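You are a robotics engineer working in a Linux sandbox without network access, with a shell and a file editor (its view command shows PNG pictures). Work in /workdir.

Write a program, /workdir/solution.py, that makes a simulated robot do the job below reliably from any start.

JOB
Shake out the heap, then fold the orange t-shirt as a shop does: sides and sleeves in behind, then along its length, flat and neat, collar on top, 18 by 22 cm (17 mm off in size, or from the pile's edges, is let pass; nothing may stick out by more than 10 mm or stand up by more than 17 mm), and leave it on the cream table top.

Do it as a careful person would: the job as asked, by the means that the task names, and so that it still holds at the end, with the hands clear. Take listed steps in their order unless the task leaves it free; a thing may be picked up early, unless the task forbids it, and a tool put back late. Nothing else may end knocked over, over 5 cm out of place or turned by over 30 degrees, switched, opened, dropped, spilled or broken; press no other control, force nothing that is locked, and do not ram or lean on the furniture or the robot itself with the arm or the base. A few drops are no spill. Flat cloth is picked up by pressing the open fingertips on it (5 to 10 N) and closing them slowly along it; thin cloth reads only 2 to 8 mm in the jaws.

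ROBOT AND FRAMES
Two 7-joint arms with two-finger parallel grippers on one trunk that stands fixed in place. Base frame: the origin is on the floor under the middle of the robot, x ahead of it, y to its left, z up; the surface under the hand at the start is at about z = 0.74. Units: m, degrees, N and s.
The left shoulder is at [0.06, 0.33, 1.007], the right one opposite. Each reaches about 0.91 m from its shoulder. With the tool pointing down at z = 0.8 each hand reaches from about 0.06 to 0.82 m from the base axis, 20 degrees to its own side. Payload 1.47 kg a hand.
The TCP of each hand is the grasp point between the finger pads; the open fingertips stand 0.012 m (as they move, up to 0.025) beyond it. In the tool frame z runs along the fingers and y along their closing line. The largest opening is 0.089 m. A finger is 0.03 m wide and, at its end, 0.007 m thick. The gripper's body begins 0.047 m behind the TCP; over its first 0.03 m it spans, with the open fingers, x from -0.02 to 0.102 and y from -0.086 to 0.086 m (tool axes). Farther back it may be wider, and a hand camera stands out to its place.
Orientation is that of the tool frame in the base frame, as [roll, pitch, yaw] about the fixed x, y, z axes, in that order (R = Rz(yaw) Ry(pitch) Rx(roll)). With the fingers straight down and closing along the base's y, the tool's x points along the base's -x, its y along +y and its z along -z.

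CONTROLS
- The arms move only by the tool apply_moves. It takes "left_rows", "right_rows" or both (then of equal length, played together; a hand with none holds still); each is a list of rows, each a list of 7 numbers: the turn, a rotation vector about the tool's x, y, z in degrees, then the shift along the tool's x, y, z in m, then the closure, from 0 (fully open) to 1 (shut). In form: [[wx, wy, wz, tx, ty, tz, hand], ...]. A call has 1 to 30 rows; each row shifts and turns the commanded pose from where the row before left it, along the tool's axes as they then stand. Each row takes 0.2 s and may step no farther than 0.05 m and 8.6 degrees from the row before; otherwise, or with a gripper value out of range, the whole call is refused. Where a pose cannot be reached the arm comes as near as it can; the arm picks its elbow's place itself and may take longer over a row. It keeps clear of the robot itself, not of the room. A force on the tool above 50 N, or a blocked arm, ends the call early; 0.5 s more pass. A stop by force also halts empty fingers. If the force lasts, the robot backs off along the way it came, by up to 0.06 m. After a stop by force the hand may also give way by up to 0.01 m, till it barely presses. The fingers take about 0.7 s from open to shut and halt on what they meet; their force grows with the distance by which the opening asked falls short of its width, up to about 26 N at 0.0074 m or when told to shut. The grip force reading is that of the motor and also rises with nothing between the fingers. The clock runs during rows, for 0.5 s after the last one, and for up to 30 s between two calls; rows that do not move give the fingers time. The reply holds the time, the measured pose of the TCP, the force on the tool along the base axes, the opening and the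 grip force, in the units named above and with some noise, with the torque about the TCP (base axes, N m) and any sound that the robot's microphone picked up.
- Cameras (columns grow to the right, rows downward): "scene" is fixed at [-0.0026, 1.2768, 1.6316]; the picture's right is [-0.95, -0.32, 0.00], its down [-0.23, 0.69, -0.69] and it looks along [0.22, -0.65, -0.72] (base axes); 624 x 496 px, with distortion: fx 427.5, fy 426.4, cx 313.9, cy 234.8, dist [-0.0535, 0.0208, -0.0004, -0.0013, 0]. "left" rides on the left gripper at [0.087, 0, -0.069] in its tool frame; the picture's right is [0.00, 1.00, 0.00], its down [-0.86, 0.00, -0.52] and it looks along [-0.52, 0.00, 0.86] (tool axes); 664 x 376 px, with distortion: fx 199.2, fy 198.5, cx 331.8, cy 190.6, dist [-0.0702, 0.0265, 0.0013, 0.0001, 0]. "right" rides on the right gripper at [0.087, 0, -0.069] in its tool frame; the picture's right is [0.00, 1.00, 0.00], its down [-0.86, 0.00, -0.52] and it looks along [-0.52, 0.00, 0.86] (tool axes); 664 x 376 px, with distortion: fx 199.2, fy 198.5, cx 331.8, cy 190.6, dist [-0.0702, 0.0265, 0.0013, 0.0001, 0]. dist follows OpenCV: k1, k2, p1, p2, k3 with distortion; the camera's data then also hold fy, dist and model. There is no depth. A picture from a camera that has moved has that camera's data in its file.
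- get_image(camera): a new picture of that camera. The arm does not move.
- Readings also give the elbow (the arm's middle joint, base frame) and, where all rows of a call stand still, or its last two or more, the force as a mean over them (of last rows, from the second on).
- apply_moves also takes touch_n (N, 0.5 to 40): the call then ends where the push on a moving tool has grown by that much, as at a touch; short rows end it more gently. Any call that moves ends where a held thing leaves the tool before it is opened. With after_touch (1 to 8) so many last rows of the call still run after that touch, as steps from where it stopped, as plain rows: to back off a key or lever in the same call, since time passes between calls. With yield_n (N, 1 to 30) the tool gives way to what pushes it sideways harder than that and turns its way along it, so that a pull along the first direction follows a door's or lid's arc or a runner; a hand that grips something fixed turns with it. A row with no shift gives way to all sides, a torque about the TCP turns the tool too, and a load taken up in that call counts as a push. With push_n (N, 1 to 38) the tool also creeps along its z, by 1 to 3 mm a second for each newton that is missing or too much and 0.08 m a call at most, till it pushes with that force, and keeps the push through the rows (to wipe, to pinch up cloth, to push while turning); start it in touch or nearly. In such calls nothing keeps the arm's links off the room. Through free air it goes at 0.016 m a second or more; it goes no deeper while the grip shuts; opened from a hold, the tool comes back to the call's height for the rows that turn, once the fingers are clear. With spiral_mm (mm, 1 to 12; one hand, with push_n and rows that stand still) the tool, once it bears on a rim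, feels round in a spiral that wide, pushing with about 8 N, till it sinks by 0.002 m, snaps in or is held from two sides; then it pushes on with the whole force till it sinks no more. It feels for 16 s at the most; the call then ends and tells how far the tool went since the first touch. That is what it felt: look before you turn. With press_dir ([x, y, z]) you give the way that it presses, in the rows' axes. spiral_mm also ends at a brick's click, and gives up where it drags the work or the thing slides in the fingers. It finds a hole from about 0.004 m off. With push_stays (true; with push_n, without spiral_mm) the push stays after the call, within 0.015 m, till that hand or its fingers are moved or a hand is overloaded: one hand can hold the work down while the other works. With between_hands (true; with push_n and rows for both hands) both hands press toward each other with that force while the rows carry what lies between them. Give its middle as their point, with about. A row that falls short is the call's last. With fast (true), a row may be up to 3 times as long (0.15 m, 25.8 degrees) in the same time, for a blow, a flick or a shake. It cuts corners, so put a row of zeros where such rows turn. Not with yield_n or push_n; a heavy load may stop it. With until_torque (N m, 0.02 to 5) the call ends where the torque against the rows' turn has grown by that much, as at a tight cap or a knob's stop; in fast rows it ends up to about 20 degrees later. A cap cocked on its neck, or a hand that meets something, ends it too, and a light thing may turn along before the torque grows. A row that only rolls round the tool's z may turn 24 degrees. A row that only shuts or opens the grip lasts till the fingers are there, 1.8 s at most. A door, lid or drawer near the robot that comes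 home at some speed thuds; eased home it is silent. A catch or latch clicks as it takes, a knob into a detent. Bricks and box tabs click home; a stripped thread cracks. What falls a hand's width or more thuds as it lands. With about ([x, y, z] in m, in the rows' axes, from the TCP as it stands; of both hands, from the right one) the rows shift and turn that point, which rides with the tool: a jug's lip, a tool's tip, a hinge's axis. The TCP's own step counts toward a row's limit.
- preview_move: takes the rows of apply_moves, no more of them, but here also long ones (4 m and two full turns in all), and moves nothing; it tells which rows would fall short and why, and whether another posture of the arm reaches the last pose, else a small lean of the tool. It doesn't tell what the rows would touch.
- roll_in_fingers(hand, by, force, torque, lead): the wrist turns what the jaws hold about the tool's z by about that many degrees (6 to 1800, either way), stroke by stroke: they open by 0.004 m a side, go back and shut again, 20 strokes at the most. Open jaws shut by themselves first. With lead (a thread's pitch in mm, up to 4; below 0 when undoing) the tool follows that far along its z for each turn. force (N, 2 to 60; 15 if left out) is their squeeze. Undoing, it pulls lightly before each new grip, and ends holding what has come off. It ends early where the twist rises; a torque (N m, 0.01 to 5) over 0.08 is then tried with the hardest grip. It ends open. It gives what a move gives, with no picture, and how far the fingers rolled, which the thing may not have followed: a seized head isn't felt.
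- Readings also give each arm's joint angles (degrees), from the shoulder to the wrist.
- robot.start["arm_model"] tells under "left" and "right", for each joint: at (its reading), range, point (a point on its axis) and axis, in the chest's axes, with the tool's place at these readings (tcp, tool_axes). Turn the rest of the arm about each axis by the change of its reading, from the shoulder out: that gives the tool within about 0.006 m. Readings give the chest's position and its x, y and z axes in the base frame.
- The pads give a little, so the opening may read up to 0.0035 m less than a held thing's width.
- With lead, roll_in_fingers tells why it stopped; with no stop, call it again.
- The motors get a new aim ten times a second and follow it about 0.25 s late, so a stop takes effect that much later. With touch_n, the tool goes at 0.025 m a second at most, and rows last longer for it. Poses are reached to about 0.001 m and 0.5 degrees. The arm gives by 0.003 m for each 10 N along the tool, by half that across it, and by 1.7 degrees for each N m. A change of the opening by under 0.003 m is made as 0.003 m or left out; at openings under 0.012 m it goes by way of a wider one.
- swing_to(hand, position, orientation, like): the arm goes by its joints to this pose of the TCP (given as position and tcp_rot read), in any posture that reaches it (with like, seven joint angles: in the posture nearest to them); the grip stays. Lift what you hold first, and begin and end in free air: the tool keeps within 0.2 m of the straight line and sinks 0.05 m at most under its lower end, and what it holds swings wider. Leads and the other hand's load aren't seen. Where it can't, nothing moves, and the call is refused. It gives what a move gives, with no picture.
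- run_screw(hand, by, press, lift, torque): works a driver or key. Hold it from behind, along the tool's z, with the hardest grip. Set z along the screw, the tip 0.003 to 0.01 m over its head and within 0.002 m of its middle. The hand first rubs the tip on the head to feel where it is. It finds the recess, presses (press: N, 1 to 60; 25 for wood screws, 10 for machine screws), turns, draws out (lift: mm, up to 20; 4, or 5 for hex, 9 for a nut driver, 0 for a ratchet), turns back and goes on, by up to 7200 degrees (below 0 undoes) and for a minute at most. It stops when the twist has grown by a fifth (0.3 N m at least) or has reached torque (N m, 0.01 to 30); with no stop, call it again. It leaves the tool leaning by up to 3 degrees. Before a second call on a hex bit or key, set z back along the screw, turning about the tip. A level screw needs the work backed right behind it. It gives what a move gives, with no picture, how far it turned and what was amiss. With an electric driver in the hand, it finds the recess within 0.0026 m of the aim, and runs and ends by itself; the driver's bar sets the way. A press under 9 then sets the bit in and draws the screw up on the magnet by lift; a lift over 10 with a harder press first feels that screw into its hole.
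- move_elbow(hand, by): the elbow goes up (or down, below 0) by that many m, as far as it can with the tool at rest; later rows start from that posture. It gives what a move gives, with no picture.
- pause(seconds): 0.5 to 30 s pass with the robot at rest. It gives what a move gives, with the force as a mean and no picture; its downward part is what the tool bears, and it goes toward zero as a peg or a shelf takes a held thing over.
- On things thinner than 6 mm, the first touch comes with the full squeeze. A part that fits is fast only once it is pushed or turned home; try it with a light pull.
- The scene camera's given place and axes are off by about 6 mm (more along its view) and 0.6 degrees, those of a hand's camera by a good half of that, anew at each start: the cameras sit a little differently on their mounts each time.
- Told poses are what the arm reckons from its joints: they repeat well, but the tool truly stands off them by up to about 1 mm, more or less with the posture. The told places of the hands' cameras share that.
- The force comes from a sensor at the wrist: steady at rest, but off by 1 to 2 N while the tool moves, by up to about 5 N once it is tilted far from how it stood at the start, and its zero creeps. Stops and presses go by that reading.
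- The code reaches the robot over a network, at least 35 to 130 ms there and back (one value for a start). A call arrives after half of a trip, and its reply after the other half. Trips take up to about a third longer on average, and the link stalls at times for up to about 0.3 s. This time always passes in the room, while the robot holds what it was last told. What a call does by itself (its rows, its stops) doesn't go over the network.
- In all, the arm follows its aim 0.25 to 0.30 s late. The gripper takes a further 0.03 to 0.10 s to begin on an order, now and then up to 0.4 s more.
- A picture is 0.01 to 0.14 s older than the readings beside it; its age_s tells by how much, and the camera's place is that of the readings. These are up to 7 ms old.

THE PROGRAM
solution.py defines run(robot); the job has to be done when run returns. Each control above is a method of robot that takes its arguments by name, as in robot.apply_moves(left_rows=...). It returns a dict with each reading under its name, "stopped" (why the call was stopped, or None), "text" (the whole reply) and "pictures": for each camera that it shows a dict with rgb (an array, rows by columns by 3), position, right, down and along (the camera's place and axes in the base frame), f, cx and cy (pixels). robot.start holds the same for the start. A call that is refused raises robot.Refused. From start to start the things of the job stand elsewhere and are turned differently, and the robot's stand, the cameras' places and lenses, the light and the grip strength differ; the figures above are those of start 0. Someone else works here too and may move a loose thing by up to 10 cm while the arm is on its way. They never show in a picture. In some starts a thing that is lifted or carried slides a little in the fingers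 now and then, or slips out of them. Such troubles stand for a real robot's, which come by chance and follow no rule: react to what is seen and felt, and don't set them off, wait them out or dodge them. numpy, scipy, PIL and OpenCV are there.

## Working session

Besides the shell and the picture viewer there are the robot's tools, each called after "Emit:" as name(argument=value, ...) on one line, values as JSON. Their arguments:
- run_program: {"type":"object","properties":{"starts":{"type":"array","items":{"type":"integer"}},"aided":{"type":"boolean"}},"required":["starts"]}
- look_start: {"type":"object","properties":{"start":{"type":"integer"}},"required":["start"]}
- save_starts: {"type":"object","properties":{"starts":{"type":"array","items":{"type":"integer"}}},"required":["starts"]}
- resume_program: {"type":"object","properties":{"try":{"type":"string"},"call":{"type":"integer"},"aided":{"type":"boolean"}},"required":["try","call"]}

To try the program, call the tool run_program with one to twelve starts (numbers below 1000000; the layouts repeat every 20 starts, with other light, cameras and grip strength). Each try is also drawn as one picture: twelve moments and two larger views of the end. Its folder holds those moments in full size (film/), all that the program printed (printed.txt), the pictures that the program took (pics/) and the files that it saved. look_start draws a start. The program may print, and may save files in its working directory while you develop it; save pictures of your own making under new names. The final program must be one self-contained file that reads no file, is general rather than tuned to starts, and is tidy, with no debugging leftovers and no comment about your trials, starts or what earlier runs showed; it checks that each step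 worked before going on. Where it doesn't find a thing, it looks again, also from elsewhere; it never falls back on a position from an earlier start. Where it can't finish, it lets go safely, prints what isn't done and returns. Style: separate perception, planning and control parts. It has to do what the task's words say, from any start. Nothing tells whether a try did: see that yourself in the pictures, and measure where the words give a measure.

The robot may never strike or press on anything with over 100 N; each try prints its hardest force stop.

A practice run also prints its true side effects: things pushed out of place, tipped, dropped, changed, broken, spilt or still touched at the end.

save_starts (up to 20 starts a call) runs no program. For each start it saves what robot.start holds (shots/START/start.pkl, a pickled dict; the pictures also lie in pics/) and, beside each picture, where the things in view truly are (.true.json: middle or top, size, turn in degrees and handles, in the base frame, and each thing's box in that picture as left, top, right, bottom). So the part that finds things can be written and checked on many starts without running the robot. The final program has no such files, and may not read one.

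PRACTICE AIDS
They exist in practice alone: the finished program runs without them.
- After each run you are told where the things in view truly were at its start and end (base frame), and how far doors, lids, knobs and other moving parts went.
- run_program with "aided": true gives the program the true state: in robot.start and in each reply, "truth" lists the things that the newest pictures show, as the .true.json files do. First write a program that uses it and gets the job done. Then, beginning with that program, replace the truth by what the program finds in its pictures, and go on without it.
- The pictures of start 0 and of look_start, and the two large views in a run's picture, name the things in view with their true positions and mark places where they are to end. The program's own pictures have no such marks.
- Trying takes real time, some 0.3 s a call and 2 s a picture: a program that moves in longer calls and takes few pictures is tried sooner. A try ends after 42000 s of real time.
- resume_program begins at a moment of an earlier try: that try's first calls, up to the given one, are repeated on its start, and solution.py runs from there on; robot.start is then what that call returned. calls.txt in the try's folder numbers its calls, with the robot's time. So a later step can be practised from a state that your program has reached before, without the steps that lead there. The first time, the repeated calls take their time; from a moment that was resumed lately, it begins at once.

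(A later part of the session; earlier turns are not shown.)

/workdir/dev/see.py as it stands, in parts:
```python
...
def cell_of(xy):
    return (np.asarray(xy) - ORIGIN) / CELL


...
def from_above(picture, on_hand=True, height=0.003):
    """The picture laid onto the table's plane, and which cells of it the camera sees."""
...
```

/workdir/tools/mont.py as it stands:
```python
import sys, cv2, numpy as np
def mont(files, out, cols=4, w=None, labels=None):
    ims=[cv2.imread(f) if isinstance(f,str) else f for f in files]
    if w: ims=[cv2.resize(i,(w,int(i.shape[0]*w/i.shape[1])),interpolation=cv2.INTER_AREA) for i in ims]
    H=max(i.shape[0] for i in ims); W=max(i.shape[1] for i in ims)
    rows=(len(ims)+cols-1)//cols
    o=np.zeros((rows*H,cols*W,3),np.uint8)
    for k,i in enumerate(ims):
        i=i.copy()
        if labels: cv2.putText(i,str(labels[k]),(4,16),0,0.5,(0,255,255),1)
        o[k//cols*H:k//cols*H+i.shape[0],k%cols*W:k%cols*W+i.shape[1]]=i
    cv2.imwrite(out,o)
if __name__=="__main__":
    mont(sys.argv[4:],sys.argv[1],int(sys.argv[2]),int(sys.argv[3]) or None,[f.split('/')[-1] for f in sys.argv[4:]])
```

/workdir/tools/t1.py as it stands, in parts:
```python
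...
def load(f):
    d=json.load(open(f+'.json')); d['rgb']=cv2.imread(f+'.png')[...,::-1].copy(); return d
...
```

Emit:
run_program(starts=[0,2,3,5,8,1,9,4,6,10,7,12], aided=true)

```text
start 0: the program ran to its end; ended at 91 s after 45 calls; force stops 0; side effects: none; picture: runs/006_start0/film.png
truly, at the start (base frame, m): cream table top top [0.597, 0.428, 0.74], turned 90.0 degrees; orange t-shirt middle [0.59, 0.447, 0.772], its own corners (two of the hem, then the upper outer ends) [[0.511, 0.443, 0.741], [0.583, 0.451, 0.741], [0.639, 0.349, 0.741], [0.535, 0.524, 0.741]], the middle of its top edge [0.674, 0.425, 0.745], 20% lying open; shallow tiffin tin middle [0.487, -0.272, 0.763], turned 90.0 degrees; shallow tiffin tin middle [0.632, -0.272, 0.763], turned 90.0 degrees
truly, at the end (base frame, m): cream table top top [0.597, 0.428, 0.74], turned 90.0 degrees; orange t-shirt middle [0.308, 0.28, 0.747], its own corners (two of the hem, then the upper outer ends) [[0.518, 0.137, 0.742], [0.472, 0.447, 0.746], [0.218, 0.511, 0.741], [0.229, 0.042, 0.75]], the middle of its top edge [0.312, 0.282, 0.746], 67% lying open; shallow tiffin tin middle [0.487, -0.272, 0.763], turned 90.0 degrees; shallow tiffin tin middle [0.487, -0.412, 0.763], turned 90.0 degrees; shallow tiffin tin middle [0.632, -0.272, 0.763], turned 90.0 degrees

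start 2: the program ran to its end; ended at 80 s after 45 calls; force stops 0; side effects: none; picture: runs/006_start2/film.png
truly, at the start (base frame, m): cream table top top [0.597, 0.378, 0.74], turned 90.0 degrees; orange t-shirt middle [0.584, 0.379, 0.772], its own corners (two of the hem, then the upper outer ends) [[0.663, 0.384, 0.741], [0.591, 0.375, 0.741], [0.534, 0.477, 0.741], [0.639, 0.302, 0.741]], the middle of its top edge [0.5, 0.401, 0.745], 20% lying open; shallow tiffin tin middle [0.487, -0.322, 0.763], turned 90.0 degrees; shallow tiffin tin middle [0.632, -0.322, 0.763], turned 90.0 degrees; laundry tub middle [0.77, 0.052, 0.775], turned -69.0 degrees
truly, at the end (base frame, m): cream table top top [0.597, 0.378, 0.74], turned 90.0 degrees; orange t-shirt middle [0.32, 0.282, 0.745], its own corners (two of the hem, then the upper outer ends) [[0.529, 0.119, 0.747], [0.518, 0.427, 0.742], [0.227, 0.524, 0.75], [0.223, 0.04, 0.753]], the middle of its top edge [0.296, 0.285, 0.746], 74% lying open; shallow tiffin tin middle [0.487, -0.322, 0.763], turned 90.0 degrees; shallow tiffin tin middle [0.487, -0.462, 0.763], turned 90.0 degrees

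start 3: the program ran to its end; ended at 77 s after 44 calls; force stops 0; side effects: none; picture: runs/006_start3/film.png
truly, at the start (base frame, m): cream table top top [0.597, 0.428, 0.74], turned 90.0 degrees; orange t-shirt middle [0.59, 0.447, 0.772], its own corners (two of the hem, then the upper outer ends) [[0.511, 0.443, 0.741], [0.583, 0.451, 0.741], [0.639, 0.349, 0.741], [0.535, 0.524, 0.741]], the middle of its top edge [0.674, 0.425, 0.745], 20% lying open; laundry tub middle [0.774, 0.056, 0.775], turned -95.0 degrees; shallow tiffin tin middle [0.487, -0.272, 0.763], turned 90.0 degrees; shallow tiffin tin middle [0.632, -0.272, 0.763], turned 90.0 degrees
truly, at the end (base frame, m): cream table top top [0.597, 0.428, 0.74], turned 90.0 degrees; orange t-shirt middle [0.379, 0.234, 0.749], its own corners (two of the hem, then the upper outer ends) [[0.24, 0.033, 0.747], [0.271, 0.33, 0.746], [0.458, 0.345, 0.769], [0.533, 0.063, 0.742]], the middle of its top edge [0.544, 0.313, 0.749], 65% lying open; shallow tiffin tin middle [0.487, -0.272, 0.763], turned 90.0 degrees; shallow tiffin tin middle [0.487, -0.412, 0.763], turned 90.0 degrees; shallow tiffin tin middle [0.632, -0.272, 0.763], turned 90.0 degrees

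start 5: the program ran to its end; ended at 81 s after 45 calls; force stops 0; side effects: none; picture: runs/006_start5/film.png
truly, at the start (base frame, m): cream table top top [0.597, 0.528, 0.74], turned 90.0 degrees; orange t-shirt middle [0.584, 0.529, 0.772], its own corners (two of the hem, then the upper outer ends) [[0.663, 0.534, 0.741], [0.591, 0.525, 0.741], [0.534, 0.627, 0.741], [0.639, 0.452, 0.741]], the middle of its top edge [0.5, 0.551, 0.745], 20% lying open; shallow tiffin tin middle [0.487, -0.172, 0.763], turned 90.0 degrees
truly, at the end (base frame, m): cream table top top [0.597, 0.528, 0.74], turned 90.0 degrees; orange t-shirt middle [0.313, 0.272, 0.746], its own corners (two of the hem, then the upper outer ends) [[0.496, 0.122, 0.742], [0.506, 0.415, 0.742], [0.227, 0.508, 0.747], [0.242, 0.029, 0.754]], the middle of its top edge [0.294, 0.279, 0.746], 72% lying open; shallow tiffin tin middle [0.487, -0.312, 0.763], turned 90.0 degrees; shallow tiffin tin middle [0.487, -0.172, 0.763], turned 90.0 degrees; tiffin lid middle [0.477, -0.452, 0.757], turned 90.0 degrees; deep tiffin tin middle [0.632, -0.312, 0.773], turned 90.0 degrees

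start 8: the program ran to its end; ended at 83 s after 45 calls; force stops 0; side effects: none; picture: runs/006_start8/film.png
truly, at the start (base frame, m): cream table top top [0.597, 0.428, 0.74], turned 90.0 degrees; orange t-shirt middle [0.584, 0.429, 0.772], its own corners (two of the hem, then the upper outer ends) [[0.663, 0.433, 0.741], [0.591, 0.425, 0.741], [0.535, 0.527, 0.741], [0.639, 0.352, 0.741]], the middle of its top edge [0.5, 0.451, 0.745], 20% lying open; shallow tiffin tin middle [0.487, -0.272, 0.763], turned 90.0 degrees; shallow tiffin tin middle [0.632, -0.272, 0.763], turned 90.0 degrees
truly, at the end (base frame, m): cream table top top [0.597, 0.428, 0.74], turned 90.0 degrees; orange t-shirt middle [0.317, 0.28, 0.746], its own corners (two of the hem, then the upper outer ends) [[0.511, 0.123, 0.742], [0.487, 0.431, 0.742], [0.229, 0.519, 0.751], [0.228, 0.044, 0.753]], the middle of its top edge [0.319, 0.283, 0.747], 68% lying open; shallow tiffin tin middle [0.487, -0.272, 0.763], turned 90.0 degrees; shallow tiffin tin middle [0.487, -0.412, 0.763], turned 90.0 degrees; shallow tiffin tin middle [0.632, -0.272, 0.763], turned 90.0 degrees

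start 1: the program ran to its end; ended at 77 s after 44 calls; force stops 0; side effects: none; picture: runs/006_start1/film.png
truly, at the start (base frame, m): cream table top top [0.597, 0.328, 0.74], turned 90.0 degrees; orange t-shirt middle [0.59, 0.347, 0.772], its own corners (two of the hem, then the upper outer ends) [[0.511, 0.343, 0.741], [0.583, 0.351, 0.741], [0.639, 0.249, 0.741], [0.535, 0.424, 0.741]], the middle of its top edge [0.674, 0.325, 0.745], 20% lying open; shallow tiffin tin middle [0.487, -0.372, 0.763], turned 90.0 degrees
truly, at the end (base frame, m): cream table top top [0.597, 0.328, 0.74], turned 90.0 degrees; orange t-shirt middle [0.419, 0.188, 0.745], its own corners (two of the hem, then the upper outer ends) [[0.221, 0.039, 0.762], [0.261, 0.339, 0.765], [0.496, 0.401, 0.747], [0.547, 0.029, 0.761]], the middle of its top edge [0.62, 0.182, 0.742], 87% lying open; shallow tiffin tin middle [0.487, -0.372, 0.763], turned 90.0 degrees; shallow tiffin tin middle [0.487, -0.512, 0.763], turned 90.0 degrees

start 9: the program ran to its end; ended at 111 s after 59 calls; force stops 0; side effects: none; picture: runs/006_start9/film.png
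truly, at the start (base frame, m): cream table top top [0.597, 0.428, 0.74], turned 90.0 degrees; orange t-shirt middle [0.584, 0.429, 0.772], its own corners (two of the hem, then the upper outer ends) [[0.663, 0.433, 0.741], [0.591, 0.425, 0.741], [0.535, 0.527, 0.741], [0.639, 0.352, 0.741]], the middle of its top edge [0.5, 0.451, 0.745], 20% lying open; shallow tiffin tin middle [0.487, -0.272, 0.763], turned 90.0 degrees; shallow tiffin tin middle [0.632, -0.272, 0.763], turned 90.0 degrees; laundry tub middle [0.777, 0.083, 0.775], turned -72.0 degrees
truly, at the end (base frame, m): cream table top top [0.597, 0.428, 0.74], turned 90.0 degrees; orange t-shirt middle [0.3, 0.272, 0.748], its own corners (two of the hem, then the upper outer ends) [[0.465, 0.426, 0.745], [0.463, 0.127, 0.742], [0.254, 0.036, 0.743], [0.237, 0.469, 0.746]], the middle of its top edge [0.309, 0.253, 0.746], 62% lying open; shallow tiffin tin middle [0.487, -0.272, 0.763], turned 90.0 degrees; shallow tiffin tin middle [0.487, -0.412, 0.763], turned 90.0 degrees; shallow tiffin tin middle [0.632, -0.272, 0.763], turned 90.0 degrees

start 4: the program ran to its end; ended at 108 s after 58 calls; force stops 0; side effects: none; picture: runs/006_start4/film.png
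truly, at the start (base frame, m): cream table top top [0.597, 0.478, 0.74], turned 90.0 degrees; orange t-shirt middle [0.59, 0.497, 0.772], its own corners (two of the hem, then the upper outer ends) [[0.511, 0.493, 0.741], [0.583, 0.501, 0.741], [0.639, 0.399, 0.741], [0.535, 0.574, 0.741]], the middle of its top edge [0.674, 0.475, 0.745], 20% lying open; laundry tub middle [0.758, 0.093, 0.775], turned -62.0 degrees; shallow tiffin tin middle [0.487, -0.222, 0.763], turned 90.0 degrees
truly, at the end (base frame, m): cream table top top [0.597, 0.478, 0.74], turned 90.0 degrees; orange t-shirt middle [0.314, 0.283, 0.746], its own corners (two of the hem, then the upper outer ends) [[0.458, 0.426, 0.742], [0.536, 0.143, 0.745], [0.231, 0.031, 0.752], [0.222, 0.513, 0.742]], the middle of its top edge [0.301, 0.279, 0.748], 70% lying open; shallow tiffin tin middle [0.487, -0.222, 0.763], turned 90.0 degrees; shallow tiffin tin middle [0.487, -0.362, 0.763], turned 90.0 degrees; tiffin lid middle [0.477, -0.502, 0.757], turned 90.0 degrees; shallow tiffin tin middle [0.632, -0.222, 0.763], turned 90.0 degrees

start 6: the program ran to its end; ended at 76 s after 41 calls; force stops 0; side effects: none; picture: runs/006_start6/film.png
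truly, at the start (base frame, m): cream table top top [0.597, 0.428, 0.74], turned 90.0 degrees; orange t-shirt middle [0.59, 0.447, 0.772], its own corners (two of the hem, then the upper outer ends) [[0.511, 0.443, 0.741], [0.583, 0.451, 0.741], [0.639, 0.349, 0.741], [0.535, 0.524, 0.741]], the middle of its top edge [0.674, 0.425, 0.745], 20% lying open; shallow tiffin tin middle [0.487, -0.272, 0.763], turned 90.0 degrees; shallow tiffin tin middle [0.632, -0.272, 0.763], turned 90.0 degrees; laundry tub middle [0.806, 0.121, 0.775], turned -78.0 degrees; shallow tiffin tin middle [0.487, -0.412, 0.763], turned 90.0 degrees
truly, at the end (base frame, m): cream table top top [0.597, 0.428, 0.74], turned 90.0 degrees; orange t-shirt middle [0.507, 0.678, 0.755], its own corners (two of the hem, then the upper outer ends) [[0.678, 0.785, 0.742], [0.547, 0.677, 0.742], [0.511, 0.607, 0.741], [0.493, 0.595, 0.786]], the middle of its top edge [0.356, 0.593, 0.755], 32% lying open

start 10: the program ran to its end; ended at 78 s after 43 calls; force stops 0; side effects: none; picture: runs/006_start10/film.png
truly, at the start (base frame, m): cream table top top [0.597, 0.428, 0.74], turned 90.0 degrees; orange t-shirt middle [0.584, 0.429, 0.772], its own corners (two of the hem, then the upper outer ends) [[0.663, 0.434, 0.741], [0.591, 0.425, 0.741], [0.534, 0.527, 0.741], [0.639, 0.352, 0.741]], the middle of its top edge [0.5, 0.451, 0.745], 20% lying open
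truly, at the end (base frame, m): cream table top top [0.597, 0.428, 0.74], turned 90.0 degrees; orange t-shirt middle [0.299, 0.251, 0.748], its own corners (two of the hem, then the upper outer ends) [[0.203, 0.501, 0.748], [0.465, 0.389, 0.743], [0.418, 0.074, 0.746], [0.375, 0.247, 0.741]], the middle of its top edge [0.203, 0.07, 0.742], 60% lying open; shallow tiffin tin middle [0.487, -0.272, 0.763], turned 90.0 degrees; shallow tiffin tin middle [0.487, -0.412, 0.763], turned 90.0 degrees; shallow tiffin tin middle [0.632, -0.272, 0.763], turned 90.0 degrees

start 7: the program ran to its end; ended at 113 s after 59 calls; force stops 0; side effects: child tee is still touched; picture: runs/006_start7/film.png
truly, at the start (base frame, m): cream table top top [0.597, 0.528, 0.74], turned 90.0 degrees; orange t-shirt middle [0.59, 0.547, 0.772], its own corners (two of the hem, then the upper outer ends) [[0.511, 0.543, 0.741], [0.583, 0.551, 0.741], [0.639, 0.449, 0.741], [0.535, 0.624, 0.741]], the middle of its top edge [0.674, 0.525, 0.745], 20% lying open; shallow tiffin tin middle [0.487, -0.172, 0.763], turned 90.0 degrees; shallow tiffin tin middle [0.632, -0.172, 0.763], turned 90.0 degrees; shallow tiffin tin middle [0.487, -0.312, 0.763], turned 90.0 degrees; deep tiffin tin middle [0.632, -0.312, 0.773], turned 90.0 degrees; laundry tub middle [0.806, 0.137, 0.775], turned -83.0 degrees
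truly, at the end (base frame, m): cream table top top [0.597, 0.528, 0.74], turned 90.0 degrees; orange t-shirt middle [0.308, 0.179, 0.748], its own corners (two of the hem, then the upper outer ends) [[0.475, 0.369, 0.742], [0.467, 0.1, 0.742], [0.164, 0.06, 0.731], [0.168, 0.353, 0.748]], the middle of its top edge [0.308, 0.145, 0.749], 61% lying open; shallow tiffin tin middle [0.487, -0.312, 0.763], turned 90.0 degrees; shallow tiffin tin middle [0.487, -0.172, 0.763], turned 90.0 degrees; tiffin lid middle [0.477, -0.452, 0.757], turned 90.0 degrees; deep tiffin tin middle [0.632, -0.312, 0.773], turned 90.0 degrees

start 12: the program ran to its end; ended at 69 s after 41 calls; force stops 0; side effects: none; picture: runs/006_start12/film.png
truly, at the start (base frame, m): cream table top top [0.597, 0.428, 0.74], turned 90.0 degrees; orange t-shirt middle [0.584, 0.429, 0.772], its own corners (two of the hem, then the upper outer ends) [[0.663, 0.433, 0.741], [0.591, 0.425, 0.741], [0.535, 0.527, 0.741], [0.639, 0.352, 0.741]], the middle of its top edge [0.5, 0.451, 0.745], 20% lying open; shallow tiffin tin middle [0.487, -0.272, 0.763], turned 90.0 degrees; shallow tiffin tin middle [0.632, -0.272, 0.763], turned 90.0 degrees; laundry tub middle [0.777, 0.066, 0.775], turned -84.0 degrees
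truly, at the end (base frame, m): cream table top top [0.597, 0.428, 0.74], turned 90.0 degrees; orange t-shirt middle [0.296, 0.24, 0.747], its own corners (two of the hem, then the upper outer ends) [[0.212, 0.494, 0.753], [0.473, 0.385, 0.742], [0.419, 0.059, 0.745], [0.35, 0.218, 0.741]], the middle of its top edge [0.211, 0.05, 0.754], 66% lying open; shallow tiffin tin middle [0.487, -0.272, 0.763], turned 90.0 degrees; shallow tiffin tin middle [0.487, -0.412, 0.763], turned 90.0 degrees; shallow tiffin tin middle [0.632, -0.272, 0.763], turned 90.0 degrees
```

```bash
cd /workdir; cat > tools/top.py <<'E'
import sys,glob,pickle; sys.path[:0]=['/workdir','/workdir/tools']
import numpy as np, cv2
exec(open('/workdir/dev/base.py').read()); exec(open('/workdir/dev/see.py').read())
from mont import mont
def topview(f,box=(0.12,0.75,-0.1,0.72),s=1.0,truth=True):
    p,t=pickle.load(open(f,'rb')); rgb,seen=from_above(p,'scene' not in f)
    im=np.clip(rgb[...,::-1]*(170/np.percentile(rgb[seen].max(1),60)),0,255).astype(np.uint8).copy()
    if t and truth:
        for k,q in enumerate(t['own_corners']+[t['neck']]):
            cv2.circle(im,tuple(cell_of(q[:2])[::-1].astype(int)),3,[(255,0,0),(255,0,0),(0,200,0),(0,200,0),(255,0,255)][k],1)
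    a=cell_of([box[0],box[2]]).astype(int); b=cell_of([box[1],box[3]]).astype(int)
    return cv2.resize(im[a[0]:b[0],a[1]:b[1]],None,fx=s,fy=s)
def runs(n): return sorted(glob.glob(f'/workdir/runs/{n:03d}_start*'),key=lambda d:int(d.split('start')[-1]))
def pics(d,cam=''): return sorted(glob.glob(d+f'/p[0-9]*_{cam}*.pkl'))
E
python3 - <<'E'
exec(open('/workdir/tools/top.py').read())
ims=[];lab=[]
for d in runs(6):
    P=open(d+'/log.txt').readline(); P=eval(P)
    fs=pics(d,'right')[-1:]+pics(d,'left')[2:]
    for k in range(3):
        ims.append(topview(fs[k],s=0.8) if k<len(fs) else np.zeros((9,9,3),np.uint8)); lab.append(d.split('start')[-1]+' '+(' '.join(map(str,P.values())) if k==0 else ''))
mont(ims,'/workdir/tmp/a.png',6,None,lab)
E
grep -v scene runs/006_start0/log.txt | cut -c1-210 | sed -n '2,40p' | grep -v '^tips'
```

```text
1 apply 10r 8/2.8 t2.8 r[0.3, -0.251, 1.049] F[0.2, -0.2, -0.4] w88.9 
2 apply 5r 5/1.7 t4.5 l[0.508, 0.404, 1.02] F[-0.1, 0.3, -0.1] w88.9 
3 pic left [[0.511, 0.443, 0.741], [0.583, 0.451, 0.741], [0.639, 0.349, 0.741], [0.535, 0.524, 0.741]] [0.674, 0.425, 0.745] 0.851 0.2
4 apply 2r 5/2.0 t6.5 l[0.667, 0.404, 1.022] F[-0.1, 0.3, 0.0] w88.9 
5 pic left [[0.511, 0.443, 0.741], [0.583, 0.451, 0.741], [0.639, 0.349, 0.741], [0.535, 0.524, 0.741]] [0.674, 0.425, 0.745] 0.851 0.2
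6 apply 9r 8/2.8 t9.3 l[0.639, 0.355, 0.9] F[-0.2, 0.9, -0.8] w50.2 
7 apply 3r 53/2.0 t11.3 l[0.64, 0.358, 0.766] F[-0.3, 0.3, 0.6] w50.2 
8 apply 8r 102/2.3 t13.6 l[0.641, 0.355, 0.767] F[0.5, 0.3, 7.1] w5.3 
9 apply 16r 165/3.8 t17.4 l[0.419, 0.204, 1.296] F[-0.1, 0.0, -0.7] w4.9 
11 apply 8r 126/3.6 t21.0 l[0.419, 0.204, 1.297] F[0.0, 0.3, -0.3] w4.9 
13 apply 22r 233/5.3 t26.3 l[0.4, 0.639, 0.784] F[-0.2, -0.3, 0.3] w4.9 
15 apply 4r 85/1.9 t28.2 r[0.361, 0.227, 1.058] F[0.4, -0.7, 0.2] w88.9 
16 pic right [[0.474, 0.251, 0.746], [0.374, 0.384, 0.741], [0.401, 0.645, 0.771], [0.293, 0.277, 0.741]] [0.443, 0.404, 0.745] 0.792 0.33
far tip (array([0.476, 0.256]), array([-0.62049808,  0.78420796]), np.float64(0.2340933141735449)) 0.39144859177163993
17 apply 3r 116/2.4 t30.6 r[0.465, 0.271, 0.901] F[0.0, -0.2, 0.0] w49.8 
18 apply 3r 63/1.2 t31.8 r[0.465, 0.271, 0.768] F[-1.2, -1.2, 13.7] w50.2 
19 apply 8r 130/2.3 t34.1 r[0.466, 0.272, 0.767] F[-0.2, -0.5, 6.4] w4.9 
20 apply 12r 196/4.0 t38.1 l[0.421, 0.415, 1.2] F[-0.3, 0.2, -0.1] w4.9 r[0.421, 0.051, 1.196] F[0.1, -0.2, -0.4] w4.6 
21 apply 5r 207/5.8 t43.9 l[0.42, 0.534, 1.199] F[-0.1, -1.2, 0.0] w4.9 stopped in row 4 (left hand): the force on the tool changed by as much
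span 0.48230203192605353
22 apply 1r 29/0.8 t44.7 l[0.42, 0.522, 1.199] F[-0.4, -0.4, -0.2] w4.9 
24 apply 8r 120/3.1 t47.8 l[0.42, 0.521, 1.199] F[-0.2, -0.3, -0.2] w4.9 r[0.421, 0.051, 1.196] F[0.4, 0.5, -0.5] w4.9 
26 apply 26r 252/6.8 t54.6 l[0.225, 0.552, 0.896] F[-0.2, 0.5, 0.1] w44.8 r[0.226, 0.022, 0.893] F[0.0, -0.3, 0.0] w44.5 
27 apply 3r 10/1.3 t55.9 r[0.3, -0.251, 1.049] F[0.4, -0.6, -0.1] w88.9 
28 apply 5r 6/1.6 t57.5 l[0.381, 0.3, 1.159] F[0.0, 0.5, -0.5] w88.9 
29 pic left [[0.18, 0.033, 0.727], [0.382, 0.249, 0.762], [0.218, 0.522, 0.743], [0.465, 0.211, 0.741]] [0.29, 0.38, 0.742] 0.78 0.5
pair [array([0.465, 0.211]), array([0.218, 0.522])]
31 apply 6r 8/3.0 t60.5 l[0.228, 0.505, 0.9] F[-0.2, 0.1, 0.2] w50.2 
32 apply 5r 8/2.5 t63.0 l[0.226, 0.505, 0.9] F[-0.1, 0.4, 0.1] w50.2 r[0.451, 0.221, 0.901] F[0.5, -0.2, 0.0] w49.8 
33 apply 3r 48/2.3 t65.3 l[0.227, 0.506, 0.768] F[-0.1, 0.5, 0.3] w50.2 r[0.449, 0.222, 0.767] F[0.4, -0.4, 0.6] w49.8 
34 apply 8r 102/2.3 t67.6 l[0.227, 0.507, 0.767] F[-0.1, -0.8, 6.0] w4.6 r[0.451, 0.224, 0.768] F[-0.9, -1.5, 7.0] w5.3 
35 apply 12r 157/3.9 t71.5 l[0.418, 0.401, 1.198] F[-0.1, 0.2, -0.2] w4.2 r[0.42, 0.052, 1.196] F[0.1, -0.2, -0.1] w4.9 
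36 apply 5r 154/5.2 t76.7 l[0.418, 0.503, 1.198] F[-0.1, -1.1, 0.0] w4.6 stopped in row 3 (left hand): the force on the tool changed by as much
span 0.45120488694162
37 apply 1r 29/0.8 t77.5 l[0.419, 0.491, 1.198] F[-0.2, -0.1, -0.2] w4.6 
39 apply 8r 75/2.8 t80.3 l[0.418, 0.49, 1.198] F[-0.4, 0.6, -0.2] w4.2 r[0.42, 0.051, 1.196] F[0.4, 0.1, -0.7] w4.9 
41 apply 26r 128/6.4 t86.7 l[0.223, 0.52, 0.894] F[0.3, 0.2, -0.2] w45.2 r[0.224, 0.022, 0.892] F[0.0, -0.4, -0.3] w44.5 
42 apply 3r 5/1.3 t88.0 r[0.299, -0.251, 1.05] F[0.7, -0.4, 0.4] w88.9 
```

View /workdir/tmp/a.png

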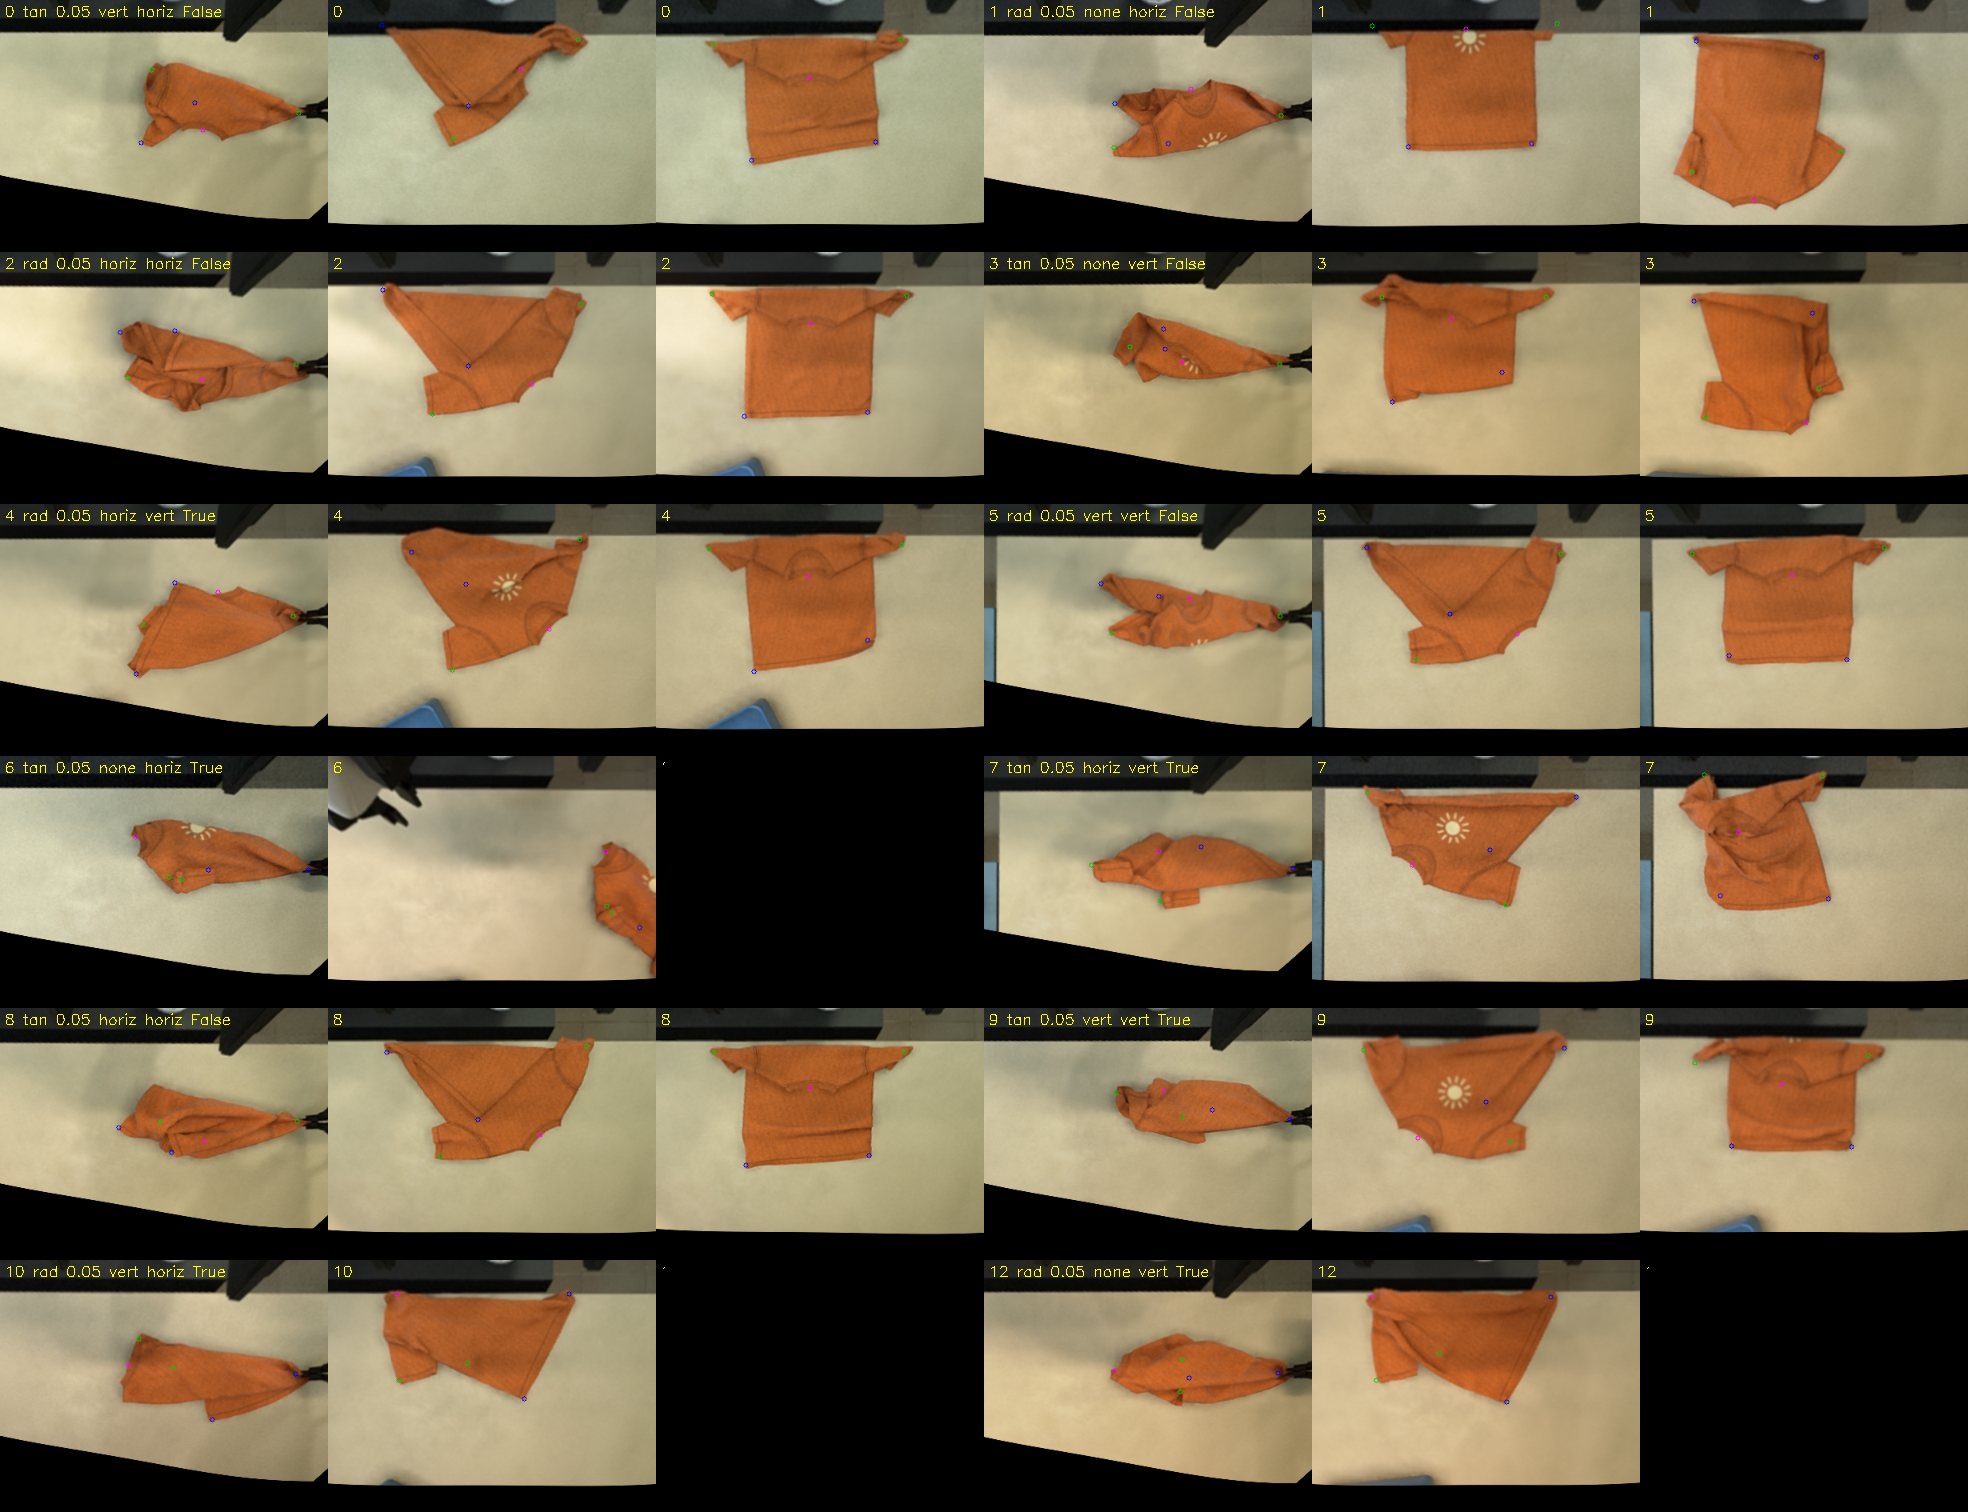

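```bash
cd /workdir; ls; ls dev tools runs; wc -l dev/*.py tools/*; cat dev/base.py
```

```text
__pycache__
dev
pics
runs
shots
solution.py
start0
tmp
tools
dev:
base.py
exp2.py
exp3.py
exp4.py
lib0.py
see.py
spy.py

runs:
002_start14
003_start3
004_start0
004_start1
004_start10
004_start16
004_start2
004_start3
004_start4
004_start5
004_start6
004_start7
004_start8
004_start9
005_start6
006_start0
006_start1
006_start10
006_start12
006_start2
006_start3
006_start4
006_start5
006_start6
006_start7
006_start8
006_start9

tools:
build.sh
fake.py
kin.py
mont.py
t1.py
top.py
  189 dev/base.py
   58 dev/exp2.py
   35 dev/exp3.py
   97 dev/exp4.py
   91 dev/lib0.py
   75 dev/see.py
   30 dev/spy.py
    2 tools/build.sh
   32 tools/fake.py
   32 tools/kin.py
   14 tools/mont.py
   13 tools/t1.py
   14 tools/top.py
  682 total
from dataclasses import dataclass, replace

import cv2
import numpy as np
from scipy import ndimage, optimize
from scipy.spatial.transform import Rotation

HANDS = ("left", "right")
SHOULDER = {"left": np.array([0.06, 0.33, 1.007]), "right": np.array([0.06, -0.33, 1.007])}
TABLE_Z = 0.74
OPEN = 0.089


def unit(degrees):
    return np.array([np.cos(np.radians(degrees)), np.sin(np.radians(degrees))])


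def heading(v):
    return float(np.degrees(np.arctan2(v[1], v[0])))


def length(v):
    return float(np.linalg.norm(v))


def direction(v):
    return np.asarray(v, float) / max(length(v), 1e-9)


def left_of(v):
    return np.array([-v[1], v[0]])


def fingertip(width):
    """How far the fingertips stand beyond the TCP at this opening."""
    return np.sqrt(0.055 ** 2 - (width / 2 - 0.009) ** 2) - 0.030


@dataclass(frozen=True)
class Pose:
    """A hand's aim. `facing` is the heading of its camera's side; `lean` is the way in which the
    fingers point off the vertical, as a level vector whose length is the angle in degrees."""
    xy: np.ndarray
    z: float
    facing: float
    lean: np.ndarray
    width: float

    @property
    def position(self):
        return np.array([*self.xy, self.z])

    @property
    def rotation(self):
        tilt = Rotation.from_rotvec([self.lean[1], -self.lean[0], 0], degrees=True)
        return tilt * Rotation.from_euler("xz", [180, self.facing], degrees=True)

    def toward(self, other, t):
        return Pose(*(np.add(np.multiply(a, 1 - t), np.multiply(b, t))
                      for a, b in zip(vars(self).values(), vars(other).values())))


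def bearing(hand, xy):
    return heading(np.asarray(xy) - SHOULDER[hand][:2])


def wrist_facing(hand, xy, facing):
    """The equal of this heading that lies within the last joint's travel."""
    return bearing(hand, xy) + (facing - bearing(hand, xy) + 180) % 360 - 180


def in_reach(hand, pose):
    along = pose.rotation.apply([0, 0, 1])
    wrist = pose.position - 0.247 * along - SHOULDER[hand]
    across = length(np.cross(wrist, along))
    return np.hypot(wrist @ along, across - 0.076) < 0.628


def leaned_to_reach(hand, pose):
    outward = unit(bearing(hand, pose.xy))
    for extra in range(0, 90, 3):
        leaned = replace(pose, lean=pose.lean + extra * outward)
        if in_reach(hand, leaned):
            return leaned
    return pose


class Mishap(Exception):
    """A step did not go as planned."""


class Motion:
    """A chain of straight legs for one or both hands, played in as few calls as possible."""

    def __init__(self, arms, fast=False):
        self.arms, self.fast = arms, fast
        self.paths = {hand: [arms.aim[hand]] for hand in HANDS}
        self.moving = set()

    def to(self, step=None, rows=1, **changes):
        scale = 2.8 if self.fast else 1.0
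        step = step or 0.045 * scale
        goals = {}
        for hand in HANDS:
            start = goal = self.paths[hand][-1]
            if hand in changes:
                change = dict(changes[hand])
                shift = np.asarray(change.pop("by", (0, 0, 0)), float)
                turn = change.pop("turn", 0)
                goal = replace(start, **{k: np.asarray(v, float) for k, v in change.items()})
                goal = replace(goal, xy=goal.xy + shift[:2], z=goal.z + shift[2], facing=goal.facing + turn)
                goal = leaned_to_reach(hand, goal)
                self.moving.add(hand)
            angle = np.hypot(goal.facing - start.facing, length(goal.lean - start.lean))
            rows = max(rows, length(goal.position - start.position) / step, angle / (7.4 * scale))
            goals[hand] = goal
        rows = int(np.ceil(rows - 1e-6))
        for hand, goal in goals.items():
            start = self.paths[hand][-1]
            self.paths[hand] += [start.toward(goal, k / rows) for k in range(1, rows + 1)]
        return self

    def all(self, hands, step=None, rows=1, **change):
        return self.to(step, rows, **{hand: change for hand in hands})

    def run(self, **options):
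        if self.fast:
            options["fast"] = True
        return self.arms.play({hand: self.paths[hand][1:] for hand in HANDS if hand in self.moving}, options)


class Arms:
    def __init__(self, robot):
        self.robot, self.reading = robot, robot.start
        self.aim = {hand: self.measured(hand, OPEN if self.width(hand) > 0.02 else 0.0) for hand in HANDS}

    def width(self, hand):
        return self.reading[hand + "_width"]

    def force(self, hand):
        return np.array(self.reading[hand + "_force"])

    def measured(self, hand, width):
        position = np.array(self.reading[hand + "_position"], float)
        rotation = Rotation.from_euler("xyz", self.reading[hand + "_tcp_rot"], degrees=True)
        along = rotation.apply([0, 0, 1])
        lean = direction(along[:2]) * np.degrees(np.arccos(np.clip(-along[2], -1, 1)))
        upright = Rotation.from_rotvec([-lean[1], lean[0], 0], degrees=True) * rotation
        facing = wrist_facing(hand, position[:2], heading(upright.apply([1, 0, 0])))
        return Pose(position[:2], position[2], facing, lean, width)

    def motion(self, fast=False):
        return Motion(self, fast)

    def rows(self, hand, path):
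        rows, here = [], self.measured(hand, 0.0)
        for pose in path:
            back = here.rotation.inv()
            rows.append([float(v) for v in (*(back * pose.rotation).as_rotvec(degrees=True),
                                            *back.apply(pose.position - here.position),
                                            np.clip(1 - pose.width / OPEN, 0, 1))])
            here = pose
        return rows

    def play(self, paths, options):
        """Returns whether every hand came to the end of its path."""
        count = len(next(iter(paths.values())))
        for first in range(0, count, 30):
            parts = {hand: path[first:first + 30] for hand, path in paths.items()}
            self.reading = self.robot.apply_moves(
                **{hand + "_rows": self.rows(hand, part) for hand, part in parts.items()}, **options)
            arrived = not self.reading["stopped"]
            for hand, part in parts.items():
                here = self.measured(hand, part[-1].width)
                nearest = min([self.aim[hand]] + part, key=lambda pose: length(pose.position - here.position)
                              + (pose.rotation.inv() * here.rotation).magnitude() / 10)
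                missed = (length(here.position - part[-1].position) > 0.015
                          or (here.rotation.inv() * part[-1].rotation).magnitude() > 0.1)
                facing = nearest.facing + (here.facing - nearest.facing + 180) % 360 - 180
                self.aim[hand] = replace(here, facing=facing, width=nearest.width if missed else here.width)
                if length(here.position - part[-1].position) < 0.003 and not missed:
                    self.aim[hand] = part[-1]
                arrived = arrived and not missed
            if not arrived:
                return False
        return True

    def picture(self, camera):
        return self.robot.get_image(camera=camera)["pictures"][camera]
```

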